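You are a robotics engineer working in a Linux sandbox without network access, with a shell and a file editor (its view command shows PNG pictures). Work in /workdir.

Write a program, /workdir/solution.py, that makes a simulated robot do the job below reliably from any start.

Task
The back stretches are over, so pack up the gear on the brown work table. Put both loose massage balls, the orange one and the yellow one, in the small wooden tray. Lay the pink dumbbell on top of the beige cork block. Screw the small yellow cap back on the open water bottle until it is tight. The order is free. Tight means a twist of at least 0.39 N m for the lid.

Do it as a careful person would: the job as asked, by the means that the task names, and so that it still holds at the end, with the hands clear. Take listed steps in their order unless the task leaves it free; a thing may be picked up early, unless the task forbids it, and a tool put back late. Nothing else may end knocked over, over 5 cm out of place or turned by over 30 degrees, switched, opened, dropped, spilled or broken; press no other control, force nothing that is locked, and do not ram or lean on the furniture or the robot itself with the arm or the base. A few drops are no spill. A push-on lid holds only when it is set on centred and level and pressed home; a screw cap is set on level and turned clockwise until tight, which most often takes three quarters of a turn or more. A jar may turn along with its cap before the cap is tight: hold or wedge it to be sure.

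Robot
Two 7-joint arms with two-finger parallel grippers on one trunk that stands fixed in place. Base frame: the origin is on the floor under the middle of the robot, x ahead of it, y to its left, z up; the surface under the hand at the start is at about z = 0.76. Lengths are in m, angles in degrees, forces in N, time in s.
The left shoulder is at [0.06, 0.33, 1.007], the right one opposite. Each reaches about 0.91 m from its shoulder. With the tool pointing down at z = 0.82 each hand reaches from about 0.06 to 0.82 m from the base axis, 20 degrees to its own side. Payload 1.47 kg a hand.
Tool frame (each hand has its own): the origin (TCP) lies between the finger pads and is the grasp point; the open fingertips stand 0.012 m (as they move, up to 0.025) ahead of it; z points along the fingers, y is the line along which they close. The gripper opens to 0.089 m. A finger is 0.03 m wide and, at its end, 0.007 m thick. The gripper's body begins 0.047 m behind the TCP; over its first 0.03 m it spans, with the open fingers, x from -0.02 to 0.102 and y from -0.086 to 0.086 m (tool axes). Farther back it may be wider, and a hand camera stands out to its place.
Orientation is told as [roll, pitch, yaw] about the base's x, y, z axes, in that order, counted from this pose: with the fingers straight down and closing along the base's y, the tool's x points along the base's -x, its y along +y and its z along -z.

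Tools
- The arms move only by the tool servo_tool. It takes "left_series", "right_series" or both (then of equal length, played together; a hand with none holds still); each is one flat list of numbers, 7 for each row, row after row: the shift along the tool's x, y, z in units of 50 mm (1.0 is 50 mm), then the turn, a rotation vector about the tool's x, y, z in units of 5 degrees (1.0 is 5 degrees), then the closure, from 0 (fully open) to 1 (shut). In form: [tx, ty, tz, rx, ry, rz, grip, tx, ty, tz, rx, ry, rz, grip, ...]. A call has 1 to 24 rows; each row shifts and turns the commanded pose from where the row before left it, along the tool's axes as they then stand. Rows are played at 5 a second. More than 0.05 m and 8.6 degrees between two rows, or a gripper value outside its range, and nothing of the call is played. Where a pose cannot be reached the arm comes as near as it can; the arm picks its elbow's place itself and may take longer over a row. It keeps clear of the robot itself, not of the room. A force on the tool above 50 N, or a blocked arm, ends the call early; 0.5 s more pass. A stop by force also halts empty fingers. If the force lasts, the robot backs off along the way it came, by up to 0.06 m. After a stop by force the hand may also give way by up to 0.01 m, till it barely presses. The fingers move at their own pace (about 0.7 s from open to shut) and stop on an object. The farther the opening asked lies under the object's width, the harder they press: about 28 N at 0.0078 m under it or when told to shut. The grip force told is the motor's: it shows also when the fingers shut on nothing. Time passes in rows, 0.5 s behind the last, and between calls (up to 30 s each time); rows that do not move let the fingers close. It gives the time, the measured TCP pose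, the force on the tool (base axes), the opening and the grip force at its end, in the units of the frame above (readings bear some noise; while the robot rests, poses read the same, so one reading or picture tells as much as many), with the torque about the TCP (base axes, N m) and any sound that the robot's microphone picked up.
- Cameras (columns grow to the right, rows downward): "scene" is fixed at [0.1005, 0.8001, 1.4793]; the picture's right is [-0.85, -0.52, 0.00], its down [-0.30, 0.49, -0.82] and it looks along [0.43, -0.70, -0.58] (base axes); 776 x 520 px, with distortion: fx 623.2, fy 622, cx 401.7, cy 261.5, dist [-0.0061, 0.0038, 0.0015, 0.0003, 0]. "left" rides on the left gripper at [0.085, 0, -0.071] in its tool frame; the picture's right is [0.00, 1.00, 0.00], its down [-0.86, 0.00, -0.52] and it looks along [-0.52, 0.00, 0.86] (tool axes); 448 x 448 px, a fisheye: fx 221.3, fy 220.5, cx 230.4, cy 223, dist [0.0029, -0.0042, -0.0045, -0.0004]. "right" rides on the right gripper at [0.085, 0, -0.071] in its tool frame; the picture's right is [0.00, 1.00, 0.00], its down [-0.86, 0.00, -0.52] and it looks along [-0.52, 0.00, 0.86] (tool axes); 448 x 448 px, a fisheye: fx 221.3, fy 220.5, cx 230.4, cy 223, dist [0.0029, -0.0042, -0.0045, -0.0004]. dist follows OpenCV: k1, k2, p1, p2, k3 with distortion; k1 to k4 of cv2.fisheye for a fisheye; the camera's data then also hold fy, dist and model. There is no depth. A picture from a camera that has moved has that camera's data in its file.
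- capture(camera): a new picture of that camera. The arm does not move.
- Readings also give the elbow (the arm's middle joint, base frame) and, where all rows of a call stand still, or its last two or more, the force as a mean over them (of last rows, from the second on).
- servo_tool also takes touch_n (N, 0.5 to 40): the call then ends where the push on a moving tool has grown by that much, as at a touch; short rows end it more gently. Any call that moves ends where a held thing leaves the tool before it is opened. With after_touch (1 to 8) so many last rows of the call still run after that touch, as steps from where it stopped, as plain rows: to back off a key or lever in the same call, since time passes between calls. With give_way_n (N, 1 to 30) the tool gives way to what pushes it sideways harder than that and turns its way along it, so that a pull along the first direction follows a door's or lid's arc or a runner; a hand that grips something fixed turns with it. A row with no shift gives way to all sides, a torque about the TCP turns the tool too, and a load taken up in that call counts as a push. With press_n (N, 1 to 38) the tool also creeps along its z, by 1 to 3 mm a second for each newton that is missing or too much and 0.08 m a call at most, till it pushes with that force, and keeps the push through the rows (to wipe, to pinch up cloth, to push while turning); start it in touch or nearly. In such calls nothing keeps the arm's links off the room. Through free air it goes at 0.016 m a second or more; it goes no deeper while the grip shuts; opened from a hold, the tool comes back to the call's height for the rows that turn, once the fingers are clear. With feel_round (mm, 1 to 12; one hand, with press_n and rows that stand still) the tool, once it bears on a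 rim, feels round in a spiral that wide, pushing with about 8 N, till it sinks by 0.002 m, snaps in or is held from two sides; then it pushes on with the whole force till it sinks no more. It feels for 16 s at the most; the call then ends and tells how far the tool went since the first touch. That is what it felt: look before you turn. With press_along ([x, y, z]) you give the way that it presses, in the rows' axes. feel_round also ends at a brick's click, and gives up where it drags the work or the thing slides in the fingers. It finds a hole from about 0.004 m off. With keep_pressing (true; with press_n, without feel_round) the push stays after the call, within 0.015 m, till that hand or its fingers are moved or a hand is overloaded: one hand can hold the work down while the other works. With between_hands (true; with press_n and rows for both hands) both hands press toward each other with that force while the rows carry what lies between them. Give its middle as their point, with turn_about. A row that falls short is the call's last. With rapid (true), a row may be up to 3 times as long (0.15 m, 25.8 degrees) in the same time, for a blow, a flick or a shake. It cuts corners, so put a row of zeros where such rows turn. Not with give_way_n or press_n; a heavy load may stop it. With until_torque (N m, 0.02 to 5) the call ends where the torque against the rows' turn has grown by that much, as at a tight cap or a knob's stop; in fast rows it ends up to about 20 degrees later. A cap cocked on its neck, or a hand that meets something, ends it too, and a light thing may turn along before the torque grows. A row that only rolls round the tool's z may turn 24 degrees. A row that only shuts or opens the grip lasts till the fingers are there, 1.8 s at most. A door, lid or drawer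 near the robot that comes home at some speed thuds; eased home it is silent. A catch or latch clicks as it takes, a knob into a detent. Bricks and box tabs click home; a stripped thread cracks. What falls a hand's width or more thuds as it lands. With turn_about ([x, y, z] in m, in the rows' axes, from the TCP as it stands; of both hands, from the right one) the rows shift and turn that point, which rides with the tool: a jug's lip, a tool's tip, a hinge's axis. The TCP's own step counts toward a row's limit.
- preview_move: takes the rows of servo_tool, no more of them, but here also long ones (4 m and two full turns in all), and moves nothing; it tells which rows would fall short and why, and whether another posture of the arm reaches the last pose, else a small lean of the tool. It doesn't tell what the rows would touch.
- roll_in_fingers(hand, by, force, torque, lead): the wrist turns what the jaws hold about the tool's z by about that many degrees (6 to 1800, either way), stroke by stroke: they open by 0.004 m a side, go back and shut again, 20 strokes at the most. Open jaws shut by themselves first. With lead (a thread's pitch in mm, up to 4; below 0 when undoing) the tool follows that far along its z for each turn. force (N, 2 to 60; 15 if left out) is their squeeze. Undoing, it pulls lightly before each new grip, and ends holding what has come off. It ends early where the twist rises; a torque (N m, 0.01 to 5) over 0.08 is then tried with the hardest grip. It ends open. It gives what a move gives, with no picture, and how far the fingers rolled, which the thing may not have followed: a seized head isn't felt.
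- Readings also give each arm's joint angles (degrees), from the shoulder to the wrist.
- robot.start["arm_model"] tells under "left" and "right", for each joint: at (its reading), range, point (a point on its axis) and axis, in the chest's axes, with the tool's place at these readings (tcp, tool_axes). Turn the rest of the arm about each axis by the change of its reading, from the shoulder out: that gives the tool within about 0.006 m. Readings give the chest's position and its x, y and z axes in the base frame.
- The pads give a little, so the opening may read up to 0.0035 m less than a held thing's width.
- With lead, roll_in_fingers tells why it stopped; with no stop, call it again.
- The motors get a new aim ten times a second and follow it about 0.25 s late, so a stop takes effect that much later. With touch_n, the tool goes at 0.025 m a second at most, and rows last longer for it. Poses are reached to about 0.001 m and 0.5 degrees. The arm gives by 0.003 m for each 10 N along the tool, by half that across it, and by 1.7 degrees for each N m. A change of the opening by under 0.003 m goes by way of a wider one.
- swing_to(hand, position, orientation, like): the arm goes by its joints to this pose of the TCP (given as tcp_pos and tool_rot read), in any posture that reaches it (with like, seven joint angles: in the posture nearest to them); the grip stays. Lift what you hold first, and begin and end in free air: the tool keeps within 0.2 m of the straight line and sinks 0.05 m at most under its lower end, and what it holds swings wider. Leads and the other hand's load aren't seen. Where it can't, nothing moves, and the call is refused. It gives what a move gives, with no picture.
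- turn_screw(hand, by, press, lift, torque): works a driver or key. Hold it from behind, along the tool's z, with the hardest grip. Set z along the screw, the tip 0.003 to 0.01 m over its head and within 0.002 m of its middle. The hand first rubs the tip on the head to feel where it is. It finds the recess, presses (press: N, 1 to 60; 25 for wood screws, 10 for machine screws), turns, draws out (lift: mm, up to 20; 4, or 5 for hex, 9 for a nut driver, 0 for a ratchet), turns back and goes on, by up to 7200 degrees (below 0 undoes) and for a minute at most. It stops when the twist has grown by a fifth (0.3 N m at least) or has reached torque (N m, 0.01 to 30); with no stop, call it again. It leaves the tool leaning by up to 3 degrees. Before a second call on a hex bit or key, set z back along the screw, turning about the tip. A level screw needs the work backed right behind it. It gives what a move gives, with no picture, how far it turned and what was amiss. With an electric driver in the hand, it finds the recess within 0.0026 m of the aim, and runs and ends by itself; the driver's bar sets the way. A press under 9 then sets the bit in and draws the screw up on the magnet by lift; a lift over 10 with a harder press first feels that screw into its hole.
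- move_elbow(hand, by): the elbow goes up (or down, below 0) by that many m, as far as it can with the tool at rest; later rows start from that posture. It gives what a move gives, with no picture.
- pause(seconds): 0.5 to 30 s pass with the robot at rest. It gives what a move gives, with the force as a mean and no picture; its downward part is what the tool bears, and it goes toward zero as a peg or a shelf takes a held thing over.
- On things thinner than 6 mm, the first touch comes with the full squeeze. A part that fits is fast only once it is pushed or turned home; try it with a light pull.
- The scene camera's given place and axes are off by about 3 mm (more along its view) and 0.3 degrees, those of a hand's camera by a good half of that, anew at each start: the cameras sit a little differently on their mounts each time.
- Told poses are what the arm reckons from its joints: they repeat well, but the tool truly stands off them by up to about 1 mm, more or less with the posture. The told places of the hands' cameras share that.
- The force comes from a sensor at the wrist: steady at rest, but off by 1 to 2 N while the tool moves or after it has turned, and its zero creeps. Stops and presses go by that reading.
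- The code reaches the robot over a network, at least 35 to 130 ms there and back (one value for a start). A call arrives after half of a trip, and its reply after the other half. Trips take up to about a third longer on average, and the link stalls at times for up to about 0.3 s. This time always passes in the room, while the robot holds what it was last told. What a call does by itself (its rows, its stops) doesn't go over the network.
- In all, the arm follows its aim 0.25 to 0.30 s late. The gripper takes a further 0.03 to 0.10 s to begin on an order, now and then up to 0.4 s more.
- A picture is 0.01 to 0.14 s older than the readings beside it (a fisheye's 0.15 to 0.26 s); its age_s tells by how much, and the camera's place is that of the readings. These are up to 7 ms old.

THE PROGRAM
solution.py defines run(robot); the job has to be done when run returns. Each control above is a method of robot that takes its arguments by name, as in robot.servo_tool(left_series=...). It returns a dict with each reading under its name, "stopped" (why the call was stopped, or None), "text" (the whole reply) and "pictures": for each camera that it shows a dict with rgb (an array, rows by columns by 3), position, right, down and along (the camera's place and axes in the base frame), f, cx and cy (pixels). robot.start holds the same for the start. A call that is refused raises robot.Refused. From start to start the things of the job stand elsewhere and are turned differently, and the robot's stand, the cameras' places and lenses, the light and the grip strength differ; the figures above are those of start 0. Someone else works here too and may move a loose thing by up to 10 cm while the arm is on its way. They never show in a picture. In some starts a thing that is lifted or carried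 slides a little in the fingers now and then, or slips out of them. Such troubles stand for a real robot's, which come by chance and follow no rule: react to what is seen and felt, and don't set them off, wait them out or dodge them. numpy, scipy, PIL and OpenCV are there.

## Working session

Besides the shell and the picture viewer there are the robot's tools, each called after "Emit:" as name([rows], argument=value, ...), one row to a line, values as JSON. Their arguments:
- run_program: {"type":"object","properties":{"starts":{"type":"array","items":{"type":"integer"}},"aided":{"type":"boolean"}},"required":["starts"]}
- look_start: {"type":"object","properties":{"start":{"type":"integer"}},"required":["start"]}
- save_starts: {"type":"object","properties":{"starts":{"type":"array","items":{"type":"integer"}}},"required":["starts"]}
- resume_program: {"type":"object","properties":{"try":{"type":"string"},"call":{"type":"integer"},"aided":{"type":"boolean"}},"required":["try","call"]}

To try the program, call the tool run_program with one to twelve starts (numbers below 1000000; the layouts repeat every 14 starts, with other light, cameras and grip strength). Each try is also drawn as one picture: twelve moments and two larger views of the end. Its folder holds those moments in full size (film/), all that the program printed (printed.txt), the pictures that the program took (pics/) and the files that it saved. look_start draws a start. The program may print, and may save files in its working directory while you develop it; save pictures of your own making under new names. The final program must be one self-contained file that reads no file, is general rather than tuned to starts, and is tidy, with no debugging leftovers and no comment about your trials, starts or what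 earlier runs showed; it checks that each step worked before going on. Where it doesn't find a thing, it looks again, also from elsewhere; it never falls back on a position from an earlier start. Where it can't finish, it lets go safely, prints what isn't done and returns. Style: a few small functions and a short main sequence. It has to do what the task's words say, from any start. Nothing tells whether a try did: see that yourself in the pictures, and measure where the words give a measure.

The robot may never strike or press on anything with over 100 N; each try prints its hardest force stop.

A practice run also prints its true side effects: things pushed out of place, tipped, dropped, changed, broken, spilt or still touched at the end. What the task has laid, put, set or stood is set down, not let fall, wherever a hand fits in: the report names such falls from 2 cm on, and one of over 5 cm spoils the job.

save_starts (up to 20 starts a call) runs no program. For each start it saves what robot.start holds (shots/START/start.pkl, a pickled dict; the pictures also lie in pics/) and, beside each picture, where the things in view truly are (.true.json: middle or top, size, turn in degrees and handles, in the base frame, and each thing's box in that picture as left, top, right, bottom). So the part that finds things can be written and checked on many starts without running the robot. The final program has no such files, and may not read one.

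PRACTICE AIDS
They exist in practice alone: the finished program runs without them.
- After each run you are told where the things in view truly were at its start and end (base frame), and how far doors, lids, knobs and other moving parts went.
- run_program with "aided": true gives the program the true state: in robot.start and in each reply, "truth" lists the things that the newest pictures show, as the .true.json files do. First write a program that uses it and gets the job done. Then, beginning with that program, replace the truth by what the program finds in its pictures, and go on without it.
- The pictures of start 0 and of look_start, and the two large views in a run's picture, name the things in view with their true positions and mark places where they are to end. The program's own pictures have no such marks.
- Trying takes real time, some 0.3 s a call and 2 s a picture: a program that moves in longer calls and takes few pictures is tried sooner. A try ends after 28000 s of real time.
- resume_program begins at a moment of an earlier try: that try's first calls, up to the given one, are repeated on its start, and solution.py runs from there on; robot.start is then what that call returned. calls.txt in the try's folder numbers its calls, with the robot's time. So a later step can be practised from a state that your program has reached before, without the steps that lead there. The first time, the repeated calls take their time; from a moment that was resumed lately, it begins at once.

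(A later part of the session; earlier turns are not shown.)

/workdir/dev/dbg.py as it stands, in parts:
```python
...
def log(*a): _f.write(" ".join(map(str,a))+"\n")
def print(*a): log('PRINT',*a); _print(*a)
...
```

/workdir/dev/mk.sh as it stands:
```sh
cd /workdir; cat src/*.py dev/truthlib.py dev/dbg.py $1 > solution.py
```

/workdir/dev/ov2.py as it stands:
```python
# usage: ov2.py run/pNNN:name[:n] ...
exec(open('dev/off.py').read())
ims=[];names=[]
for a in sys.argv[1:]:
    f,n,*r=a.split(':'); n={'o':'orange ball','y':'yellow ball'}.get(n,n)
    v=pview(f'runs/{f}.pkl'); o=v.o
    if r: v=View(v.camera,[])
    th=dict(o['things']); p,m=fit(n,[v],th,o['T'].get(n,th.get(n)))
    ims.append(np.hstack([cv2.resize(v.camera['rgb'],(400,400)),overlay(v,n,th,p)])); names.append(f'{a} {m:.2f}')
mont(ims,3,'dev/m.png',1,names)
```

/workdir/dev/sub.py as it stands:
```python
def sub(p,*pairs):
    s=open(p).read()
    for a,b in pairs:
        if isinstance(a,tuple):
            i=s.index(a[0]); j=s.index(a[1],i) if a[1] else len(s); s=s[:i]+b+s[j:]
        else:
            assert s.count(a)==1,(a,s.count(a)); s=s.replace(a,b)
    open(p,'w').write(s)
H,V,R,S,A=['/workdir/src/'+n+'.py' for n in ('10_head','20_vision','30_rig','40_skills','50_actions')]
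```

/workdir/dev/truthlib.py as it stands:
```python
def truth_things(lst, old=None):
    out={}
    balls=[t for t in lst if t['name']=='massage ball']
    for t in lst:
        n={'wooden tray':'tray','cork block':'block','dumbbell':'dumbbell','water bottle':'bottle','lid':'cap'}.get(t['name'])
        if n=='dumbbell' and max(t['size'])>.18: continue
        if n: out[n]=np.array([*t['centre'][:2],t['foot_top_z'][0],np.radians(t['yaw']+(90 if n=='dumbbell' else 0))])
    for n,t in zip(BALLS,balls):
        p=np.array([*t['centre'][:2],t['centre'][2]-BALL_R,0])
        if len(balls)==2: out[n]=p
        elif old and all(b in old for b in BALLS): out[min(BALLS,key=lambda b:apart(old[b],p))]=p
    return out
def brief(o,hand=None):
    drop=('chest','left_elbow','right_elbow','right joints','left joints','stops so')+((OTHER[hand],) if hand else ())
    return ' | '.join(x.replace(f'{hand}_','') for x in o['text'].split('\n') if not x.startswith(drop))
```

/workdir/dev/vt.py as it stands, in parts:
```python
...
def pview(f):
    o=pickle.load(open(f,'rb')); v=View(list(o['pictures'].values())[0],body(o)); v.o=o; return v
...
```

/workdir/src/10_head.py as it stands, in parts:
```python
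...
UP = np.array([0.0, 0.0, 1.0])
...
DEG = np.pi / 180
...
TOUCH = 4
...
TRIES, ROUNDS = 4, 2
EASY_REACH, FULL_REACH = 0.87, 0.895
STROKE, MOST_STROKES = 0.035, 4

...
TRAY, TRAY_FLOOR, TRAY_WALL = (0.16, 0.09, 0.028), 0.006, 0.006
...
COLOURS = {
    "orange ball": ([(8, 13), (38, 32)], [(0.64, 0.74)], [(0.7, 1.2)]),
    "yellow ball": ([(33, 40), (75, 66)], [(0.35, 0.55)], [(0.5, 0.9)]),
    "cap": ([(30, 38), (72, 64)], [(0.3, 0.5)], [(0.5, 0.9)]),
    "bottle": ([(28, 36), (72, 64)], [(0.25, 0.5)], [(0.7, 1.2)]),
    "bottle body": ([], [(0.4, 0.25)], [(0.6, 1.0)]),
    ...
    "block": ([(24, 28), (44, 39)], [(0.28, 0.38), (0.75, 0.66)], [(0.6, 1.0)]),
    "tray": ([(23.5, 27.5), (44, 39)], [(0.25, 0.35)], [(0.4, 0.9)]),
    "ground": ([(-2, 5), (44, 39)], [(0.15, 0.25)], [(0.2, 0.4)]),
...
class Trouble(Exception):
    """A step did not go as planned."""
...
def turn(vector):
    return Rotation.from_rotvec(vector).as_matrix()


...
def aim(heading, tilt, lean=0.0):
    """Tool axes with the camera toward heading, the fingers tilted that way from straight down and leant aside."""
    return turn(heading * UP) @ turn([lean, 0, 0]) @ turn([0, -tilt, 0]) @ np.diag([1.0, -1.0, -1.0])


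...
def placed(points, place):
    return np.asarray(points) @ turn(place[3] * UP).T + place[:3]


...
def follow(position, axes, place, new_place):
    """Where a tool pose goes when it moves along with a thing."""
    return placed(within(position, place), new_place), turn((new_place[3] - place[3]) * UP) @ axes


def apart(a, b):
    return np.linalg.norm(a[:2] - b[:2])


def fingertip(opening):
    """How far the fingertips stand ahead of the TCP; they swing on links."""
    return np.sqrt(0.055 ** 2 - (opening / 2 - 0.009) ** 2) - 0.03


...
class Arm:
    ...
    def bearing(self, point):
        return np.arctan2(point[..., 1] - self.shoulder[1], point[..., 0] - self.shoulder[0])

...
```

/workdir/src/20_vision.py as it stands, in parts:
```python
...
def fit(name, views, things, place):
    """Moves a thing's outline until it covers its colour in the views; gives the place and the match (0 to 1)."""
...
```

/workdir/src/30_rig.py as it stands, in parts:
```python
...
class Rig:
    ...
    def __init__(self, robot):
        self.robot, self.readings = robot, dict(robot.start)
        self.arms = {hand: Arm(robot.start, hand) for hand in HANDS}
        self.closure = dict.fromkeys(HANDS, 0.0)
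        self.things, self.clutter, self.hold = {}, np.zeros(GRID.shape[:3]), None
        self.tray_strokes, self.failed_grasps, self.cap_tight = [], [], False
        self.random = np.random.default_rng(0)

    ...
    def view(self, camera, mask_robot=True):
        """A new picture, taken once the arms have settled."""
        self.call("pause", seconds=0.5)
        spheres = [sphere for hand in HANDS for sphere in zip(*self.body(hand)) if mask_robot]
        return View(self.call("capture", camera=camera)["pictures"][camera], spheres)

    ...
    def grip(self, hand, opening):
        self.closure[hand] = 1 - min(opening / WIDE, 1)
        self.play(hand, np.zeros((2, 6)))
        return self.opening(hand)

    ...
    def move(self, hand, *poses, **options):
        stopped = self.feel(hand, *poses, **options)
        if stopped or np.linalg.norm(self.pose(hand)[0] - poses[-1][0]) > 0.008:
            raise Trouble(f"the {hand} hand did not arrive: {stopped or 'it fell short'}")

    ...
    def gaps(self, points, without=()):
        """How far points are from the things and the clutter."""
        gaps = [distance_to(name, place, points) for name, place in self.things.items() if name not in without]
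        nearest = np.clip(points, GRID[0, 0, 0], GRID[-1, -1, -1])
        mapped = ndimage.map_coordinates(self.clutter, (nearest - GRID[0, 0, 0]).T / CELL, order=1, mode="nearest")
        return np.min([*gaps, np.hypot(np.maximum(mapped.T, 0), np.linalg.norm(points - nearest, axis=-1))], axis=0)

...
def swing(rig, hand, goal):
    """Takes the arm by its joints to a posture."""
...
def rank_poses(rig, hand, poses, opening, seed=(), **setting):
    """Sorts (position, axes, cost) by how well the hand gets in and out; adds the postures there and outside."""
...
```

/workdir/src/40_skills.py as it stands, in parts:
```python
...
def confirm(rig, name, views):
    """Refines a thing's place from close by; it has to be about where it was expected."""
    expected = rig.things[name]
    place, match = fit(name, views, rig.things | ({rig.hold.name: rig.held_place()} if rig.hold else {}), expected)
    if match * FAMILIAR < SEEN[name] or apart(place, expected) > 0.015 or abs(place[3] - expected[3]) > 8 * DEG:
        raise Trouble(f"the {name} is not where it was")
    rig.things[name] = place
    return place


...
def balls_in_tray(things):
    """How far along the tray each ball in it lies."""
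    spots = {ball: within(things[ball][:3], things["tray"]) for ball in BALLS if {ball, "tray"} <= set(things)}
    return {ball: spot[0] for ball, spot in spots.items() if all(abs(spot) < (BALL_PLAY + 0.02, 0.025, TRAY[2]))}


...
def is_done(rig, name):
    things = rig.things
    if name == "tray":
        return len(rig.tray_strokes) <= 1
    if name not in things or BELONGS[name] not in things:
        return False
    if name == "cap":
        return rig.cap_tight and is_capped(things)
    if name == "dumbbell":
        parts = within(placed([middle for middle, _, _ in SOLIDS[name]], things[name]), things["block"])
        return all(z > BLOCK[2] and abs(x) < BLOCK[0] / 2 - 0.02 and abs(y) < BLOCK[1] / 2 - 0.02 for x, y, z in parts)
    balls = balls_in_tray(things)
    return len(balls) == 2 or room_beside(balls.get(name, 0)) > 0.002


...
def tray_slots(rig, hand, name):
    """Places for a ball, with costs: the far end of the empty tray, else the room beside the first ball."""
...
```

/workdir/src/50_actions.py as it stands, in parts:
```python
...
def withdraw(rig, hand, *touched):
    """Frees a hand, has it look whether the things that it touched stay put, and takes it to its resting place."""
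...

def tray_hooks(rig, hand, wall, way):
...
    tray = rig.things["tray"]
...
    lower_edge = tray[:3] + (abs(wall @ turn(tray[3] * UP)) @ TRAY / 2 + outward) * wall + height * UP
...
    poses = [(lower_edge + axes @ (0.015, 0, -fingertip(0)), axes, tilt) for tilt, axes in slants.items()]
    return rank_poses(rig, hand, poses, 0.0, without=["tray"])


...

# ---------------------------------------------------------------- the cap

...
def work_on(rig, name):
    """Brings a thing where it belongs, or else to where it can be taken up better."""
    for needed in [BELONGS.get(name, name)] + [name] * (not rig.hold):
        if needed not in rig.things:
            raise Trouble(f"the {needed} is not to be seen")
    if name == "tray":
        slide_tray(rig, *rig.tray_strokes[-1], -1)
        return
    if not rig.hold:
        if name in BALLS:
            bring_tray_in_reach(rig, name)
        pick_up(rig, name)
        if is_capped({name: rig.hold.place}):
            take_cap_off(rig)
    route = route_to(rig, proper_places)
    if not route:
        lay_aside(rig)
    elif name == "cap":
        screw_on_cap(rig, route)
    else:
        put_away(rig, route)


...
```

```bash
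cd /workdir && for r in 210 235; do echo == $r; python3 - <<EOF
import re
L=open('runs/031_start$r/log.txt').read().split('STROKE')[1:]
for b in L:
    T=[[float(x) for x in m.split()] for m in re.findall(r'TRAY \[([^\]]*)\]',b)]
    print(b.split()[0],' '.join(f"({t[0]*1000:.0f},{t[1]*1000:.0f},{t[2]*1000-760:.0f},{t[3]*57.3:.0f})" for t in T),'TROUBLE' if 'PRINT' in b else '')
EOF
done
```

```text
== 210
0 (890,-28,0,-89) (890,-28,0,-89) (863,-23,0,-80) (863,-23,0,-80) (863,-23,0,-80) TROUBLE
1 (863,-23,0,-80) (863,-23,0,-80) (837,-27,0,-77) (836,-27,0,-77) (836,-27,0,-77) 
2 (836,-27,0,-77) (836,-27,0,-77) (866,-18,0,-74) (866,-18,0,-74) (866,-18,0,-74) 
3 (866,-18,0,-74) (866,-18,0,-74) (841,-24,0,-72) (841,-24,0,-72) (841,-24,0,-72) 
4 (841,-24,0,-72) (841,-24,0,-72) (870,-13,0,-69) (870,-13,0,-69) (870,-13,0,-69) 
5 (870,-13,0,-69) (870,-13,0,-69) (845,-22,0,-69) (845,-22,0,-69) (845,-22,0,-69) 
6 (845,-22,0,-69) (845,-22,0,-69) (873,-11,0,-68) (873,-11,0,-68) (873,-11,0,-68) 
7 (873,-11,0,-68) (873,-11,0,-68) (848,-20,0,-69) (848,-20,0,-69) (848,-20,0,-69) 
8 (848,-20,0,-69) (848,-20,0,-69) (872,-11,0,-69) (872,-11,0,-69) 
9 (872,-11,0,-69) (872,-11,0,-69) (848,-21,0,-69) (847,-21,0,-69) (847,-21,0,-69) 
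10 (847,-21,0,-69) (847,-21,0,-69) (873,-11,0,-68) (873,-11,0,-68) 
11 (873,-11,0,-68) (873,-11,0,-68) (848,-22,0,-68) (848,-22,0,-68) (848,-22,0,-68) 
12 (848,-22,0,-68) (848,-22,0,-68) (872,-13,0,-69) (872,-12,0,-69) (872,-12,0,-69) 
13 (872,-12,0,-69) (872,-12,0,-69) (849,-22,0,-69) (849,-23,0,-69) (849,-23,0,-69) 
== 235
0 (898,-49,0,161) (898,-49,0,161) (872,-40,0,162) (872,-40,0,162) (872,-40,0,162) 
1 (872,-40,0,162) (872,-40,0,162) (846,-30,0,162) (846,-30,0,162) (846,-30,0,162) 
2 (846,-30,0,162) (846,-30,0,162) (872,-42,0,160) (872,-42,0,160) 
3 (872,-42,0,160) (872,-42,0,160) (845,-32,0,161) (845,-32,0,161) (845,-32,0,161) 
4 (845,-32,0,161) (845,-32,0,161) (872,-44,0,159) (872,-44,0,159) 
5 (872,-44,0,159) (872,-44,0,159) (846,-34,0,160) (846,-33,0,160) (846,-33,0,160) 
6 (846,-33,0,160) (846,-33,0,160) (872,-46,0,158) (872,-46,0,158) 
7 (872,-46,0,158) (872,-46,0,158) (846,-36,0,159) (846,-36,0,159) (846,-36,0,159) 
8 (846,-36,0,159) (846,-36,0,159) (872,-48,0,157) (872,-48,0,157) 
9 (872,-48,0,157) (872,-48,0,157) (844,-36,0,158) (844,-36,0,158) (844,-36,0,158) 
10 (844,-36,0,158) (844,-36,0,158) (869,-50,0,156) (869,-50,0,156) 
11 (869,-50,0,156) (869,-50,0,156) (843,-38,0,157) (843,-38,0,157) (843,-38,0,157) 
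12 (843,-38,0,157) (843,-38,0,157) (867,-51,0,155) (867,-51,0,155) 
13 (867,-51,0,155) (867,-51,0,155) (841,-38,0,155) (841,-38,0,155) (841,-38,0,155) 
```

```bash
cd /workdir && cat > /tmp/e.py <<'EOF'
exec(open('dev/sub.py').read())
s=open(A).read()
a=s.index('def tray_hooks'); b=s.index('# ---------------------------------------------------------------- the cap')
s=s[:a]+'''def tray_wall(rig, toward):
    """The outward direction of the tray's wall that most nearly faces this way."""
    walls = np.vstack([way * turn(rig.things["tray"][3] * UP).T[:2] for way in (1, -1)])
    return walls[np.argmax(walls @ toward)]


def tray_hooks(rig, wall, way):
    """Poses of shut fingertips inside (way 1) or outside (way -1) a wall of the tray, best first."""
    tray = rig.things["tray"]
    outward, height = (-0.017, 0.022) if way > 0 else (0.034, 0.009)
    lower_edge = tray[:3] + (abs(wall @ turn(tray[3] * UP)) @ TRAY / 2 + outward) * wall + height * UP
    hand = min(HANDS, key=lambda hand: apart(rig.arms[hand].shoulder, lower_edge))
    slants = {tilt: aim(rig.arms[hand].bearing(lower_edge), tilt) for tilt in np.radians(range(20, 49, 2))}
    poses = [(lower_edge + axes @ (0.015, 0, -fingertip(0)), axes, tilt) for tilt, axes in slants.items()]
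    return rank_poses(rig, hand, poses, 0.0, without=["tray"])


def slide_tray(rig, wall, way):
    """Draws the tray nearer by a stroke (way 1), or pushes it back by one (way -1)."""
    hooks, expected, stroke = tray_hooks(rig, wall, way), rig.things["tray"], way * STROKE * wall
    if not hooks:
        raise Trouble("no hand can get at the tray")
    hand, riders = hooks[0].hand, [*balls_in_tray(rig.things), "tray"]
    rig.grip(hand, 0.002)
    swing(rig, hand, hooks[0].outside)
    before = confirm(rig, "tray", [rig.view(hand)])
    position, axes = follow(hooks[0].position, hooks[0].axes, expected, before)
    rig.move(hand, (position + 0.02 * UP, axes), (position, axes), touch_n=TOUCH)
    confirm(rig, riders[0], [rig.view(hand)])
    rig.things |= {name: rig.things[name] + [*stroke, 0] for name in riders}
    drawn, rig.tray_drawn = rig.tray_drawn, rig.tray_drawn + stroke
    rig.move(hand, (position + stroke, axes), touch_n=3 * TOUCH)
    rig.move(hand, (position + 0.85 * stroke + 0.02 * UP, axes))
    withdraw(rig, hand, "tray")
    rig.tray_drawn = drawn + (rig.things["tray"] - before)[:3]


def bring_tray_in_reach(rig, name):
    """Draws the tray nearer, where the table is free, as long as the ball's place in it is hard to reach."""
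    for strokes_left in reversed(range(TRIES + 1)):
        reaches = [(apart(rig.arms[hand].shoulder, slot), hand)
                   for hand in HANDS for slot, _ in tray_slots(rig, hand, name)[:1]]
        if not reaches:
            break
        (reach, hand), tray = min(reaches), rig.things["tray"]
        wall = tray_wall(rig, rig.arms[hand].shoulder - tray[:3])
        swept = placed(np.mgrid[-0.5:0.5:9j, -0.5:0.5:5j, 1:2].T * TRAY, tray) + STROKE * wall
        free = rig.gaps(swept, ["tray", *balls_in_tray(rig.things)]).min() > 0.005
        if reach > EASY_REACH and strokes_left and free and tray_hooks(rig, wall, 1):
            slide_tray(rig, wall, 1)
        elif reach < FULL_REACH:
            return
    raise Trouble(f"the tray has no room within reach for the {name}")


'''+s[b:]
open(A,'w').write(s)
sub(A,("slide_tray(rig, *rig.tray_strokes[-1], -1)","slide_tray(rig, tray_wall(rig, rig.tray_drawn), -1)"))
sub(H,("STROKE, MOST_STROKES = 0.035, 4","STROKE = 0.035"))
sub(R,("self.tray_strokes, self.failed_grasps, self.cap_tight = [], [], False","self.tray_drawn, self.failed_grasps, self.cap_tight = np.zeros(3), [], False"))
sub(S,("len(rig.tray_strokes) <= 1","np.linalg.norm(rig.tray_drawn) < 0.9 * STROKE"),("> 8 * DEG:","> 12 * DEG:"))
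EOF
python3 /tmp/e.py; awk 'length>120{print FILENAME": "FNR}' src/*.py; grep -n "tray_strokes" src/*; sh dev/mk.sh; python3 dev/ov2.py 030_start196/p185:tray 030_start207/p151:tray 030_start210/p086:tray 2>&1 | tail -5; ls runs/030_start196/p18* runs/030_start207/p15*
```

```text
Traceback (most recent call last):
  File "/workdir/dev/ov2.py", line 6, in <module>
    v=pview(f'runs/{f}.pkl'); o=v.o
  File "<string>", line 21, in pview
FileNotFoundError: [Errno 2] No such file or directory: 'runs/030_start196/p185.pkl'
runs/030_start196/p184.pkl
runs/030_start196/p187.pkl
runs/030_start196/p189.pkl
runs/030_start207/p151.pkl
runs/030_start207/p156.pkl
```

```bash
cd /workdir && cat dev/ov2.py; python3 dev/ov2.py 030_start196/p184:tray 030_start207/p151:tray 030_start207/p156:tray 2>&1 | tail -5
```

```text
# usage: ov2.py run/pNNN:name[:n] ...
exec(open('dev/off.py').read())
ims=[];names=[]
for a in sys.argv[1:]:
    f,n,*r=a.split(':'); n={'o':'orange ball','y':'yellow ball'}.get(n,n)
    v=pview(f'runs/{f}.pkl'); o=v.o
    if r: v=View(v.camera,[])
    th=dict(o['things']); p,m=fit(n,[v],th,o['T'].get(n,th.get(n)))
    ims.append(np.hstack([cv2.resize(v.camera['rgb'],(400,400)),overlay(v,n,th,p)])); names.append(f'{a} {m:.2f}')
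mont(ims,3,'dev/m.png',1,names)
```

View /workdir/dev/m.png

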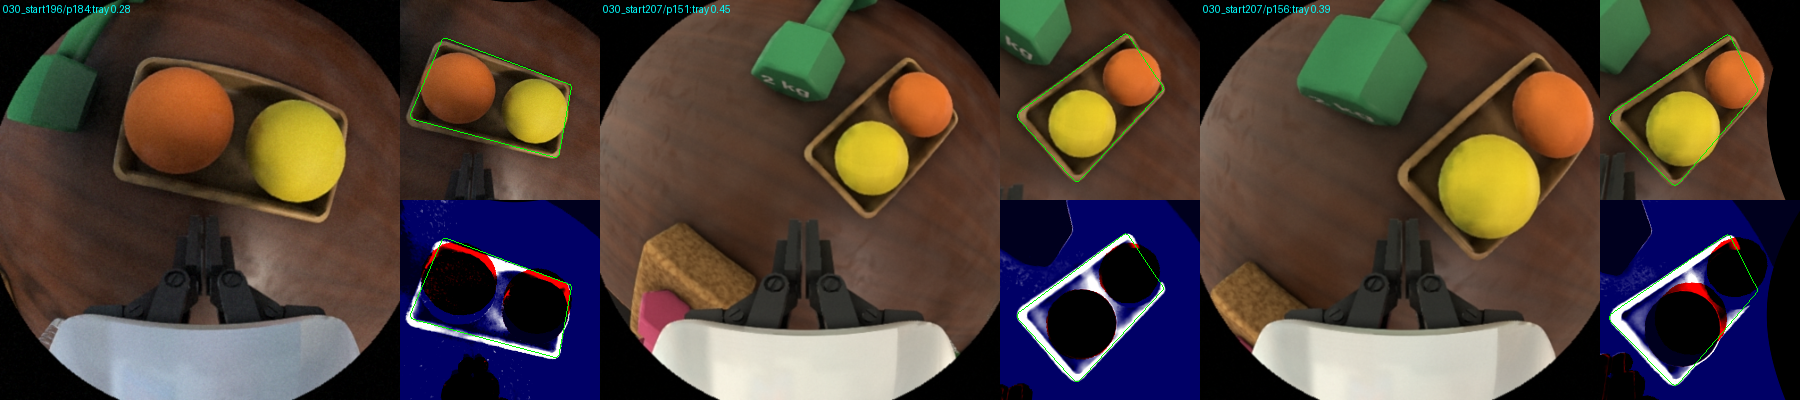

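```bash
cd /workdir && cat > dev/trayfit.py <<'EOF'
exec(open('dev/off.py').read())
import re
from multiprocessing import Pool
cv2.setNumThreads(1)
cases=[]
for d in sorted(glob.glob('runs/02[89]_*')+glob.glob('runs/030_*')+glob.glob('runs/022_*')):
    n=None
    for l in open(d+'/log.txt'):
        m=re.match(r'(\d+) capture',l)
        if m: n=int(m[1])
        if 'FIT tray' in l: cases.append(f'{d}/p{n:03d}.pkl')
RAMPS=[(0.4,0.9),(0.25,0.6),(0.15,0.4)]
def one(f):
    v=pview(f); o=v.o; th=dict(o['things'])
    if 'tray' not in th or 'tray' not in o['T'] or apart(th['tray'],o['T']['tray'])>0.015: return None
    out=[len(balls_in_tray(th))]
    for r in RAMPS:
        COLOURS['tray']=COLOURS['tray'][:2]+([r],)
        p,m=fit('tray',[v],th,th['tray']); d=p-o['T']['tray']
        out+=[m,np.hypot(*d[:2])*1000,abs(np.degrees((d[3]+np.pi/2)%np.pi-np.pi/2))]
    return out
if __name__=='__main__':
    with Pool(2) as p: R=np.array([r for r in p.map(one,cases) if r])
    for k in range(3):
        r=R[R[:,0]==k]; print('balls',k,len(r))
        for i,ra in enumerate(RAMPS):
            m,e,a=r[:,1+3*i:4+3*i].T; print(ra,f'match min {m.min():.2f} med {np.median(m):.2f} | err mean {e.mean():.1f} max {e.max():.1f} | ang mean {a.mean():.1f} max {a.max():.1f}')
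EOF
time timeout 550 python3 dev/trayfit.py
```

```text
balls 0 72
(0.4, 0.9) match min 0.67 med 0.84 | err mean 2.7 max 6.9 | ang mean 0.5 max 2.2
(0.25, 0.6) match min 0.78 med 0.85 | err mean 2.7 max 6.7 | ang mean 0.7 max 2.9
(0.15, 0.4) match min 0.78 med 0.85 | err mean 2.9 max 6.5 | ang mean 0.9 max 3.5
balls 1 71
(0.4, 0.9) match min 0.44 med 0.69 | err mean 2.3 max 5.5 | ang mean 0.5 max 2.8
(0.25, 0.6) match min 0.57 med 0.75 | err mean 2.2 max 4.4 | ang mean 0.5 max 3.7
(0.15, 0.4) match min 0.59 med 0.77 | err mean 2.2 max 4.5 | ang mean 0.5 max 3.6
balls 2 55
(0.4, 0.9) match min 0.28 med 0.46 | err mean 2.4 max 6.5 | ang mean 0.5 max 2.6
(0.25, 0.6) match min 0.43 med 0.59 | err mean 2.0 max 4.3 | ang mean 0.4 max 1.0
(0.15, 0.4) match min 0.52 med 0.65 | err mean 2.1 max 4.3 | ang mean 0.4 max 1.9
real	0m11.777s
user	0m21.511s
sys	0m0.806s
```

```bash
cd /workdir && cat > /tmp/e.py <<'EOF'
exec(open('dev/sub.py').read())
sub(H,("[(0.25, 0.35)], [(0.4, 0.9)])","[(0.25, 0.35)], [(0.25, 0.6)])"))
EOF
python3 /tmp/e.py; sh dev/mk.sh; cat dev/sv.py; time timeout 550 python3 dev/sv.py runs/028_* 2>&1 | cut -c1-220 | tail -40
```

```text
# survey matches: true vs best false
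exec(open('dev/off.py').read())
from multiprocessing import Pool
cv2.setNumThreads(1)
def rate(name,vs,things,g):
    p,m=fit(name,vs,things,g)
    if name=='bottle': m=(m+overlap([close_up(v,v.evidence('bottle body',things),'bottle body',p) for v in vs],p))/2
    return p,m
def one(run):
    s=int(run.split('start')[1]); fs=sorted(glob.glob(f'{run}/p*.pkl'))
    if int(run[5:8])<27: st=start_of(s); vs=[View(st['pictures'][h],body(st)) for h in HANDS]+[pview(f) for f in fs[:5]]
    else: vs=[pview(f) for f in fs[:7]]
    T=truth(s%14); things={}; out=''
    for name in SEEN:
        feet=[TABLE]+[TABLE+BLOCK[2]]*(name in BELONGS)
        c=[rate(name,vs,things,g) for foot in feet for g in guesses(name,vs,things,foot)]
        t=T[name]
        good=[x for x in c if np.linalg.norm(x[0][:3]-t[:3])<.03]; bad=[x[1] for x in c if np.linalg.norm(x[0][:3]-t[:3])>=.03]
        g=rate(name,vs,things,max(good,key=lambda x:x[1])[0]) if good else (t,0); things[name]=g[0]
        out+=f' {name[:3]} {g[1]:.2f}/{max(bad+[0]):.2f}({apart(g[0],t)*1000:.0f})'
    return run[5:]+out.replace('0.','.')
with Pool(2) as p:
    for l in p.imap(one,sys.argv[1:]): print(l,flush=True)
028_start152 ora .87/.48(2) yel .87/.35(2) dum .81/.28(2) cap .75/.24(1) bot .66/.27(2) blo .92/.00(1) tra .93/.00(1)
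028_start153 ora .74/.51(4) yel .82/.32(2) dum .80/.23(0) cap .81/.30(1) bot .50/.21(4) blo .90/.00(2) tra .91/.00(1)
028_start154 ora .82/.40(3) yel .86/.35(2) dum .83/.26(2) cap .84/.30(1) bot .59/.20(2) blo .89/.00(2) tra .90/.00(3)
028_start157 ora .85/.41(2) yel .81/.30(1) dum .78/.27(1) cap .78/.24(1) bot .60/.21(1) blo .91/.00(1) tra .89/.00(0)
028_start158 ora .84/.51(0) yel .83/.33(1) dum .82/.29(2) cap .84/.24(1) bot .56/.23(1) blo .90/.00(2) tra .90/.00(2)
028_start159 ora .85/.43(1) yel .85/.29(1) dum .81/.23(2) cap .81/.27(1) bot .61/.22(2) blo .93/.00(1) tra .91/.00(2)
028_start160 ora .86/.44(1) yel .85/.34(1) dum .83/.27(1) cap .84/.26(2) bot .46/.23(1) blo .91/.00(1) tra .91/.00(0)
028_start161 ora .82/.47(1) yel .82/.34(1) dum .82/.28(1) cap .83/.20(0) bot .59/.22(1) blo .91/.00(2) tra .91/.00(2)
028_start163 ora .76/.42(2) yel .83/.27(4) dum .81/.24(1) cap .68/.36(2) bot .54/.23(2) blo .85/.00(4) tra .91/.00(3)
028_start165 ora .86/.50(0) yel .81/.34(0) dum .79/.29(3) cap .77/.34(0) bot .54/.25(1) blo .94/.00(1) tra .87/.00(2)
028_start179 ora .85/.49(2) yel .82/.33(1) dum .80/.23(4) cap .79/.36(1) bot .58/.22(1) blo .93/.00(2) tra .89/.00(1)
028_start193 ora .86/.46(1) yel .85/.33(1) dum .81/.24(3) cap .82/.34(1) bot .48/.20(1) blo .94/.00(1) tra .90/.00(2)
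real	0m47.292s
user	1m27.308s
sys	0m0.362s
```

```bash
cd /workdir && sh dev/mk.sh && grep -c "def run" solution.py && grep -n "0.25, 0.6" solution.py && ls runs | tail -3
```

```text
1
80:    "tray": ([(23.5, 27.5), (44, 39)], [(0.25, 0.35)], [(0.25, 0.6)]),
030_start238
031_start210
031_start235
```

Emit:
run_program(starts=[210,252,266,280,235,249,263,277], aided=true)

```text
start 210: the program ran to its end; ended at 277 s after 151 calls; force stops 0; side effects: none; picture: runs/032_start210/film.png
truly, at the start (base frame, m): massage ball middle [0.437, 0.127, 0.791], turned 27.0 degrees; wooden tray middle [0.89, -0.028, 0.774], turned -89.0 degrees; massage ball middle [0.869, -0.224, 0.791], turned 93.0 degrees; dumbbell middle [0.701, 0.261, 0.785], turned 45.0 degrees; cork block middle [0.508, 0.328, 0.798], turned 95.0 degrees; water bottle middle [0.55, 0.086, 0.866], turned -107.0 degrees; lid middle [0.52, -0.17, 0.766], turned -90.0 degrees; timer dial middle [0.453, -0.378, 0.843], turned to 0.0 degrees (shut 0.0, open 240.0); timer start button middle [0.383, -0.378, 0.83], slid to -0.0 (shut 0.0, open 0.002); hold timer middle [0.42, -0.38, 0.795], turned -180.0 degrees
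truly, at the end (base frame, m): massage ball middle [0.861, 0.006, 0.797], turned 41.0 degrees; wooden tray middle [0.866, -0.023, 0.774], turned -87.0 degrees; massage ball middle [0.867, -0.066, 0.797], turned 98.0 degrees; dumbbell middle [0.51, 0.33, 0.861], turned 5.0 degrees; cork block middle [0.508, 0.328, 0.798], turned 95.0 degrees; water bottle middle [0.55, 0.086, 0.866], turned -107.0 degrees; timer dial middle [0.453, -0.378, 0.843], turned to 0.0 degrees (shut 0.0, open 240.0); timer start button middle [0.383, -0.378, 0.83], slid to -0.0 (shut 0.0, open 0.002); hold timer middle [0.42, -0.38, 0.795], turned -180.0 degrees; massager power button middle [0.48, -0.53, 0.821], slid to -0.0 (shut 0.0, open 0.002); right massage head middle [0.413, -0.575, 0.832], turned to 0.0 degrees (shut 0.0, open 360.0); lid middle [0.55, 0.086, 0.97], turned -66.0 degrees; left massage head middle [0.541, -0.575, 0.832], turned to -0.0 degrees (shut 0.0, open 360.0); back massager middle [0.48, -0.57, 0.79], turned 180.0 degrees
truly, parts that move: timer dial turns from 0 (shut) to 240 (open) degrees: 0 at the start, 0 to 0 on the way, 0 at the end; timer start button slides from 0 (shut) to 2 (open) mm: -0 at the start, -0 to -0 on the way, -0 at the end; massager power button slides from 0 (shut) to 2 (open) mm: -0 at the start, -0 to -0 on the way, -0 at the end; right massage head turns from 0 (shut) to 360 (open) degrees: 0 at the start, 0 to 0 on the way, 0 at the end; left massage head turns from 0 (shut) to 360 (open) degrees: -0 at the start, -0 to -0 on the way, -0 at the end
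The gear is packed up.

start 252: the program ran to its end; ended at 686 s after 454 calls; force stops 0; side effects: none; picture: runs/032_start252/film.png
truly, at the start (base frame, m): massage ball middle [0.437, 0.127, 0.791], turned 27.0 degrees; wooden tray middle [0.89, -0.028, 0.774], turned -89.0 degrees; massage ball middle [0.869, -0.224, 0.791], turned 93.0 degrees; dumbbell middle [0.701, 0.261, 0.785], turned 45.0 degrees; cork block middle [0.508, 0.328, 0.798], turned 95.0 degrees; water bottle middle [0.55, 0.086, 0.866], turned -107.0 degrees; timer dial middle [0.453, -0.378, 0.843], turned to 0.0 degrees (shut 0.0, open 240.0); timer start button middle [0.383, -0.378, 0.83], slid to -0.0 (shut 0.0, open 0.002)
truly, at the end (base frame, m): massage ball middle [0.437, 0.127, 0.791], turned 27.0 degrees; wooden tray middle [0.933, -0.07, 0.774], turned -87.0 degrees; massage ball middle [0.869, -0.224, 0.791], turned 93.0 degrees; dumbbell middle [0.513, 0.33, 0.861], turned 5.0 degrees; cork block middle [0.508, 0.328, 0.798], turned 95.0 degrees; water bottle middle [0.55, 0.088, 0.866], turned -106.0 degrees; timer dial middle [0.453, -0.378, 0.843], turned to 0.0 degrees (shut 0.0, open 240.0); timer start button middle [0.383, -0.378, 0.83], slid to -0.0 (shut 0.0, open 0.002); hold timer middle [0.42, -0.38, 0.795], turned 180.0 degrees; massager power button middle [0.48, -0.53, 0.821], slid to -0.0 (shut 0.0, open 0.002); right massage head middle [0.413, -0.575, 0.832], turned to 0.0 degrees (shut 0.0, open 360.0); lid middle [0.55, 0.088, 0.97], turned -65.0 degrees; left massage head middle [0.541, -0.575, 0.832], turned to -0.0 degrees (shut 0.0, open 360.0); back massager middle [0.48, -0.57, 0.79], turned 180.0 degrees
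truly, parts that move: timer dial turns from 0 (shut) to 240 (open) degrees: 0 at the start, 0 to 0 on the way, 0 at the end; timer start button slides from 0 (shut) to 2 (open) mm: -0 at the start, -0 to -0 on the way, -0 at the end; massager power button slides from 0 (shut) to 2 (open) mm: -0 at the start, -0 to -0 on the way, -0 at the end; right massage head turns from 0 (shut) to 360 (open) degrees: 0 at the start, 0 to 0 on the way, 0 at the end; left massage head turns from 0 (shut) to 360 (open) degrees: -0 at the start, -0 to -0 on the way, -0 at the end
Looking again, since the tray is not where it was.
Looking again, since the tray has no room within reach for the orange ball.
Looking again, since the tray has no room within reach for the orange ball.
Looking again, since the tray has no room within reach for the orange ball.
Looking again, since the tray has no room within reach for the yellow ball.
Looking again, since the tray has no room within reach for the yellow ball.
Looking again, since the tray has no room within reach for the yellow ball.
Looking again, since the tray has no room within reach for the yellow ball.
Looking again, since the tray has no room within reach for the orange ball.
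Looking again, since the tray has no room within reach for the orange ball.
Looking again, since the tray has no room within reach for the orange ball.
Looking again, since the tray has no room within reach for the orange ball.
Looking again, since the tray has no room within reach for the yellow ball.
Looking again, since the tray has no room within reach for the yellow ball.
Looking again, since the tray has no room within reach for the yellow ball.
Looking again, since the tray has no room within reach for the yellow ball.
Not done: the orange ball is not in the tray; the yellow ball is not in the tray.

start 266: the program ran to its end; ended at 304 s after 167 calls; force stops 0; side effects: none; picture: runs/032_start266/film.png
truly, at the start (base frame, m): massage ball middle [0.437, 0.127, 0.791], turned 27.0 degrees; wooden tray middle [0.89, -0.028, 0.774], turned -89.0 degrees; massage ball middle [0.869, -0.224, 0.791], turned 93.0 degrees; dumbbell middle [0.701, 0.261, 0.785], turned 45.0 degrees; cork block middle [0.508, 0.328, 0.798], turned 95.0 degrees; water bottle middle [0.55, 0.086, 0.866], turned -107.0 degrees; timer dial middle [0.453, -0.378, 0.843], turned to 0.0 degrees (shut 0.0, open 240.0); lid middle [0.52, -0.17, 0.766], turned -90.0 degrees; timer start button middle [0.383, -0.378, 0.83], slid to -0.0 (shut 0.0, open 0.002); hold timer middle [0.42, -0.38, 0.795], turned -180.0 degrees
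truly, at the end (base frame, m): massage ball middle [0.802, -0.034, 0.797], turned 43.0 degrees; wooden tray middle [0.799, -0.076, 0.774], turned -88.0 degrees; massage ball middle [0.8, -0.112, 0.797], turned 141.0 degrees; dumbbell middle [0.51, 0.33, 0.861], turned 5.0 degrees; cork block middle [0.508, 0.328, 0.798], turned 95.0 degrees; water bottle middle [0.55, 0.086, 0.866], turned -107.0 degrees; timer dial middle [0.453, -0.378, 0.843], turned to 0.0 degrees (shut 0.0, open 240.0); timer start button middle [0.383, -0.378, 0.83], slid to -0.0 (shut 0.0, open 0.002); hold timer middle [0.42, -0.38, 0.795], turned -180.0 degrees; massager power button middle [0.48, -0.53, 0.821], slid to -0.0 (shut 0.0, open 0.002); right massage head middle [0.413, -0.575, 0.832], turned to 0.0 degrees (shut 0.0, open 360.0); lid middle [0.55, 0.086, 0.97], turned -65.0 degrees; left massage head middle [0.541, -0.575, 0.832], turned to -0.0 degrees (shut 0.0, open 360.0); back massager middle [0.48, -0.57, 0.79], turned 180.0 degrees
truly, parts that move: timer dial turns from 0 (shut) to 240 (open) degrees: 0 at the start, 0 to 0 on the way, 0 at the end; timer start button slides from 0 (shut) to 2 (open) mm: -0 at the start, -0 to -0 on the way, -0 at the end; massager power button slides from 0 (shut) to 2 (open) mm: -0 at the start, -0 to -0 on the way, -0 at the end; right massage head turns from 0 (shut) to 360 (open) degrees: 0 at the start, 0 to 0 on the way, 0 at the end; left massage head turns from 0 (shut) to 360 (open) degrees: -0 at the start, -0 to -0 on the way, -0 at the end
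Looking again, since the tray is not where it was.
The gear is packed up.

start 280: the program ran to its end; ended at 291 s after 165 calls; force stops 0; side effects: none; picture: runs/032_start280/film.png
truly, at the start (base frame, m): massage ball middle [0.437, 0.127, 0.791], turned 27.0 degrees; wooden tray middle [0.89, -0.028, 0.774], turned -89.0 degrees; massage ball middle [0.869, -0.224, 0.791], turned 93.0 degrees; dumbbell middle [0.701, 0.261, 0.785], turned 45.0 degrees; cork block middle [0.508, 0.328, 0.798], turned 95.0 degrees; water bottle middle [0.55, 0.086, 0.866], turned -107.0 degrees; timer start button middle [0.383, -0.378, 0.83], slid to -0.0 (shut 0.0, open 0.002); timer dial middle [0.453, -0.378, 0.843], turned to 0.0 degrees (shut 0.0, open 240.0); lid middle [0.52, -0.17, 0.766], turned -90.0 degrees; hold timer middle [0.42, -0.38, 0.795], turned 180.0 degrees
truly, at the end (base frame, m): massage ball middle [0.886, 0.004, 0.797], turned 39.0 degrees; wooden tray middle [0.882, -0.033, 0.774], turned -92.0 degrees; massage ball middle [0.881, -0.074, 0.797], turned 136.0 degrees; dumbbell middle [0.509, 0.33, 0.861], turned 5.0 degrees; cork block middle [0.508, 0.328, 0.798], turned 95.0 degrees; water bottle middle [0.55, 0.086, 0.866], turned -108.0 degrees; timer dial middle [0.453, -0.378, 0.843], turned to 0.0 degrees (shut 0.0, open 240.0); timer start button middle [0.383, -0.378, 0.83], slid to -0.0 (shut 0.0, open 0.002); hold timer middle [0.42, -0.38, 0.795], turned 180.0 degrees; massager power button middle [0.48, -0.53, 0.821], slid to -0.0 (shut 0.0, open 0.002); right massage head middle [0.413, -0.575, 0.832], turned to 0.0 degrees (shut 0.0, open 360.0); lid middle [0.55, 0.086, 0.97], turned -79.0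 degrees; left massage head middle [0.541, -0.575, 0.832], turned to -0.0 degrees (shut 0.0, open 360.0); back massager middle [0.48, -0.57, 0.79], turned 180.0 degrees
truly, parts that move: timer start button slides from 0 (shut) to 2 (open) mm: -0 at the start, -0 to -0 on the way, -0 at the end; timer dial turns from 0 (shut) to 240 (open) degrees: 0 at the start, 0 to 0 on the way, 0 at the end; massager power button slides from 0 (shut) to 2 (open) mm: -0 at the start, -0 to -0 on the way, -0 at the end; right massage head turns from 0 (shut) to 360 (open) degrees: 0 at the start, 0 to 0 on the way, 0 at the end; left massage head turns from 0 (shut) to 360 (open) degrees: -0 at the start, -0 to -0 on the way, -0 at the end
The gear is packed up.

start 235: the program ran to its end; ended at 274 s after 168 calls; force stops 0; side effects: none; picture: runs/032_start235/film.png
truly, at the start (base frame, m): massage ball middle [0.517, -0.077, 0.791], turned -166.0 degrees; wooden tray middle [0.898, -0.049, 0.774], turned 161.0 degrees; massage ball middle [0.495, -0.291, 0.791], turned -96.0 degrees; dumbbell middle [0.684, -0.073, 0.785], turned -127.0 degrees; cork block middle [0.523, 0.098, 0.798], turned 169.0 degrees; water bottle middle [0.591, -0.341, 0.866], turned 46.0 degrees; timer start button middle [0.383, -0.428, 0.83], slid to -0.0 (shut 0.0, open 0.002); lid middle [0.52, -0.22, 0.766], turned -90.0 degrees; timer dial middle [0.453, -0.428, 0.843], turned to 0.0 degrees (shut 0.0, open 240.0)
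truly, at the end (base frame, m): massage ball middle [0.852, -0.055, 0.797], turned 129.0 degrees; wooden tray middle [0.818, -0.045, 0.774], turned 162.0 degrees; massage ball middle [0.782, -0.034, 0.797], turned 167.0 degrees; dumbbell middle [0.522, 0.102, 0.861], turned -101.0 degrees; cork block middle [0.523, 0.098, 0.798], turned 169.0 degrees; water bottle middle [0.59, -0.342, 0.866], turned 47.0 degrees; lid middle [0.59, -0.342, 0.97], turned 93.0 degrees; timer dial middle [0.453, -0.428, 0.843], turned to 0.0 degrees (shut 0.0, open 240.0); timer start button middle [0.383, -0.428, 0.83], slid to -0.0 (shut 0.0, open 0.002); hold timer middle [0.42, -0.43, 0.795], turned -180.0 degrees; massager power button middle [0.48, -0.58, 0.821], slid to -0.0 (shut 0.0, open 0.002); right massage head middle [0.413, -0.625, 0.832], turned to 0.0 degrees (shut 0.0, open 360.0); left massage head middle [0.541, -0.625, 0.832], turned to -0.0 degrees (shut 0.0, open 360.0); back massager middle [0.48, -0.62, 0.79], turned 180.0 degrees
truly, parts that move: timer start button slides from 0 (shut) to 2 (open) mm: -0 at the start, -0 to -0 on the way, -0 at the end; timer dial turns from 0 (shut) to 240 (open) degrees: 0 at the start, 0 to 0 on the way, 0 at the end; massager power button slides from 0 (shut) to 2 (open) mm: -0 at the start, -0 to -0 on the way, -0 at the end; right massage head turns from 0 (shut) to 360 (open) degrees: 0 at the start, 0 to 0 on the way, 0 at the end; left massage head turns from 0 (shut) to 360 (open) degrees: -0 at the start, -0 to -0 on the way, -0 at the end
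Looking again, since the tray is not where it was.
The gear is packed up.

start 249: the program ran to its end; ended at 334 s after 197 calls; force stops 0; side effects: none; picture: runs/032_start249/film.png
truly, at the start (base frame, m): massage ball middle [0.517, -0.077, 0.791], turned -166.0 degrees; wooden tray middle [0.898, -0.049, 0.774], turned 161.0 degrees; massage ball middle [0.495, -0.291, 0.791], turned -96.0 degrees; dumbbell middle [0.684, -0.073, 0.785], turned -127.0 degrees; cork block middle [0.523, 0.098, 0.798], turned 169.0 degrees; water bottle middle [0.591, -0.341, 0.866], turned 46.0 degrees; timer start button middle [0.383, -0.428, 0.83], slid to -0.0 (shut 0.0, open 0.002); timer dial middle [0.453, -0.428, 0.843], turned to 0.0 degrees (shut 0.0, open 240.0); hold timer middle [0.42, -0.43, 0.795], turned 180.0 degrees; lid middle [0.52, -0.22, 0.766], turned -90.0 degrees; massager power button middle [0.48, -0.58, 0.821], slid to -0.0 (shut 0.0, open 0.002); right massage head middle [0.413, -0.625, 0.832], turned to 0.0 degrees (shut 0.0, open 360.0)
truly, at the end (base frame, m): massage ball middle [0.917, -0.053, 0.797], turned 130.0 degrees; wooden tray middle [0.885, -0.046, 0.774], turned 162.0 degrees; massage ball middle [0.843, -0.033, 0.797], turned 167.0 degrees; dumbbell middle [0.523, 0.099, 0.861], turned -102.0 degrees; cork block middle [0.523, 0.098, 0.798], turned 169.0 degrees; water bottle middle [0.59, -0.342, 0.866], turned 50.0 degrees; lid middle [0.59, -0.342, 0.97], turned 87.0 degrees; timer dial middle [0.453, -0.428, 0.843], turned to 0.0 degrees (shut 0.0, open 240.0); timer start button middle [0.383, -0.428, 0.83], slid to -0.0 (shut 0.0, open 0.002); hold timer middle [0.42, -0.43, 0.795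], turned 180.0 degrees; massager power button middle [0.48, -0.58, 0.821], slid to -0.0 (shut 0.0, open 0.002); right massage head middle [0.413, -0.625, 0.832], turned to 0.0 degrees (shut 0.0, open 360.0); left massage head middle [0.541, -0.625, 0.832], turned to -0.0 degrees (shut 0.0, open 360.0); back massager middle [0.48, -0.62, 0.79], turned 180.0 degrees
truly, parts that move: timer start button slides from 0 (shut) to 2 (open) mm: -0 at the start, -0 to -0 on the way, -0 at the end; timer dial turns from 0 (shut) to 240 (open) degrees: 0 at the start, 0 to 0 on the way, 0 at the end; massager power button slides from 0 (shut) to 2 (open) mm: -0 at the start, -0 to -0 on the way, -0 at the end; right massage head turns from 0 (shut) to 360 (open) degrees: 0 at the start, 0 to 0 on the way, 0 at the end; left massage head turns from 0 (shut) to 360 (open) degrees: -0 at the start, -0 to -0 on the way, -0 at the end
The gear is packed up.

start 263: the program ran to its end; ended at 305 s after 179 calls; force stops 0; side effects: none; picture: runs/032_start263/film.png
truly, at the start (base frame, m): massage ball middle [0.517, -0.077, 0.791], turned -166.0 degrees; wooden tray middle [0.898, -0.049, 0.774], turned 161.0 degrees; massage ball middle [0.495, -0.291, 0.791], turned -96.0 degrees; dumbbell middle [0.684, -0.073, 0.785], turned -127.0 degrees; cork block middle [0.523, 0.098, 0.798], turned 169.0 degrees; water bottle middle [0.591, -0.341, 0.866], turned 46.0 degrees; timer start button middle [0.383, -0.428, 0.83], slid to -0.0 (shut 0.0, open 0.002); timer dial middle [0.453, -0.428, 0.843], turned to 0.0 degrees (shut 0.0, open 240.0); lid middle [0.52, -0.22, 0.766], turned -90.0 degrees; hold timer middle [0.42, -0.43, 0.795],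 turned 180.0 degrees
truly, at the end (base frame, m): massage ball middle [0.899, -0.055, 0.797], turned 129.0 degrees; wooden tray middle [0.868, -0.043, 0.774], turned 161.0 degrees; massage ball middle [0.831, -0.031, 0.797], turned 165.0 degrees; dumbbell middle [0.52, 0.092, 0.861], turned -102.0 degrees; cork block middle [0.523, 0.098, 0.798], turned 169.0 degrees; water bottle middle [0.59, -0.342, 0.866], turned 46.0 degrees; lid middle [0.59, -0.342, 0.97], turned 84.0 degrees; timer dial middle [0.453, -0.428, 0.843], turned to 0.0 degrees (shut 0.0, open 240.0); timer start button middle [0.383, -0.428, 0.83], slid to -0.0 (shut 0.0, open 0.002); hold timer middle [0.42, -0.43, 0.795], turned 180.0 degrees; massager power button middle [0.48, -0.58, 0.821], slid to -0.0 (shut 0.0, open 0.002); right massage head middle [0.413, -0.625, 0.832], turned to 0.0 degrees (shut 0.0, open 360.0); left massage head middle [0.541, -0.625, 0.832], turned to -0.0 degrees (shut 0.0, open 360.0); back massager middle [0.48, -0.62, 0.79], turned 180.0 degrees
truly, parts that move: timer start button slides from 0 (shut) to 2 (open) mm: -0 at the start, -0 to -0 on the way, -0 at the end; timer dial turns from 0 (shut) to 240 (open) degrees: 0 at the start, 0 to 0 on the way, 0 at the end; massager power button slides from 0 (shut) to 2 (open) mm: -0 at the start, -0 to -0 on the way, -0 at the end; right massage head turns from 0 (shut) to 360 (open) degrees: 0 at the start, 0 to 0 on the way, 0 at the end; left massage head turns from 0 (shut) to 360 (open) degrees: -0 at the start, -0 to -0 on the way, -0 at the end
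The gear is packed up.

start 277: the program ran to its end; ended at 334 s after 193 calls; force stops 0; side effects: none; picture: runs/032_start277/film.png
truly, at the start (base frame, m): massage ball middle [0.517, -0.077, 0.791], turned -166.0 degrees; wooden tray middle [0.898, -0.049, 0.774], turned 161.0 degrees; massage ball middle [0.495, -0.291, 0.791], turned -96.0 degrees; dumbbell middle [0.684, -0.073, 0.785], turned -127.0 degrees; cork block middle [0.523, 0.098, 0.798], turned 169.0 degrees; water bottle middle [0.591, -0.341, 0.866], turned 46.0 degrees; timer start button middle [0.383, -0.428, 0.83], slid to -0.0 (shut 0.0, open 0.002); timer dial middle [0.453, -0.428, 0.843], turned to 0.0 degrees (shut 0.0, open 240.0); hold timer middle [0.42, -0.43, 0.795], turned -180.0 degrees; lid middle [0.52, -0.22, 0.766], turned -90.0 degrees
truly, at the end (base frame, m): massage ball middle [0.926, -0.062, 0.797], turned 127.0 degrees; wooden tray middle [0.893, -0.052, 0.774], turned 159.0 degrees; massage ball middle [0.856, -0.038, 0.797], turned -99.0 degrees; dumbbell middle [0.522, 0.1, 0.861], turned -101.0 degrees; cork block middle [0.523, 0.098, 0.798], turned 169.0 degrees; water bottle middle [0.591, -0.341, 0.866], turned 48.0 degrees; lid middle [0.591, -0.341, 0.97], turned 85.0 degrees; timer dial middle [0.453, -0.428, 0.843], turned to 0.0 degrees (shut 0.0, open 240.0); timer start button middle [0.383, -0.428, 0.83], slid to -0.0 (shut 0.0, open 0.002); hold timer middle [0.42, -0.43, 0.795], turned -180.0 degrees; massager power button middle [0.48, -0.58, 0.821], slid to -0.0 (shut 0.0, open 0.002); right massage head middle [0.413, -0.625, 0.832], turned to 0.0 degrees (shut 0.0, open 360.0); left massage head middle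 [0.541, -0.625, 0.832], turned to -0.0 degrees (shut 0.0, open 360.0); back massager middle [0.48, -0.62, 0.79], turned 180.0 degrees
truly, parts that move: timer start button slides from 0 (shut) to 2 (open) mm: -0 at the start, -0 to -0 on the way, -0 at the end; timer dial turns from 0 (shut) to 240 (open) degrees: 0 at the start, 0 to 0 on the way, 0 at the end; massager power button slides from 0 (shut) to 2 (open) mm: -0 at the start, -0 to -0 on the way, -0 at the end; right massage head turns from 0 (shut) to 360 (open) degrees: 0 at the start, 0 to 0 on the way, 0 at the end; left massage head turns from 0 (shut) to 360 (open) degrees: -0 at the start, -0 to -0 on the way, -0 at the end
The gear is packed up.
```

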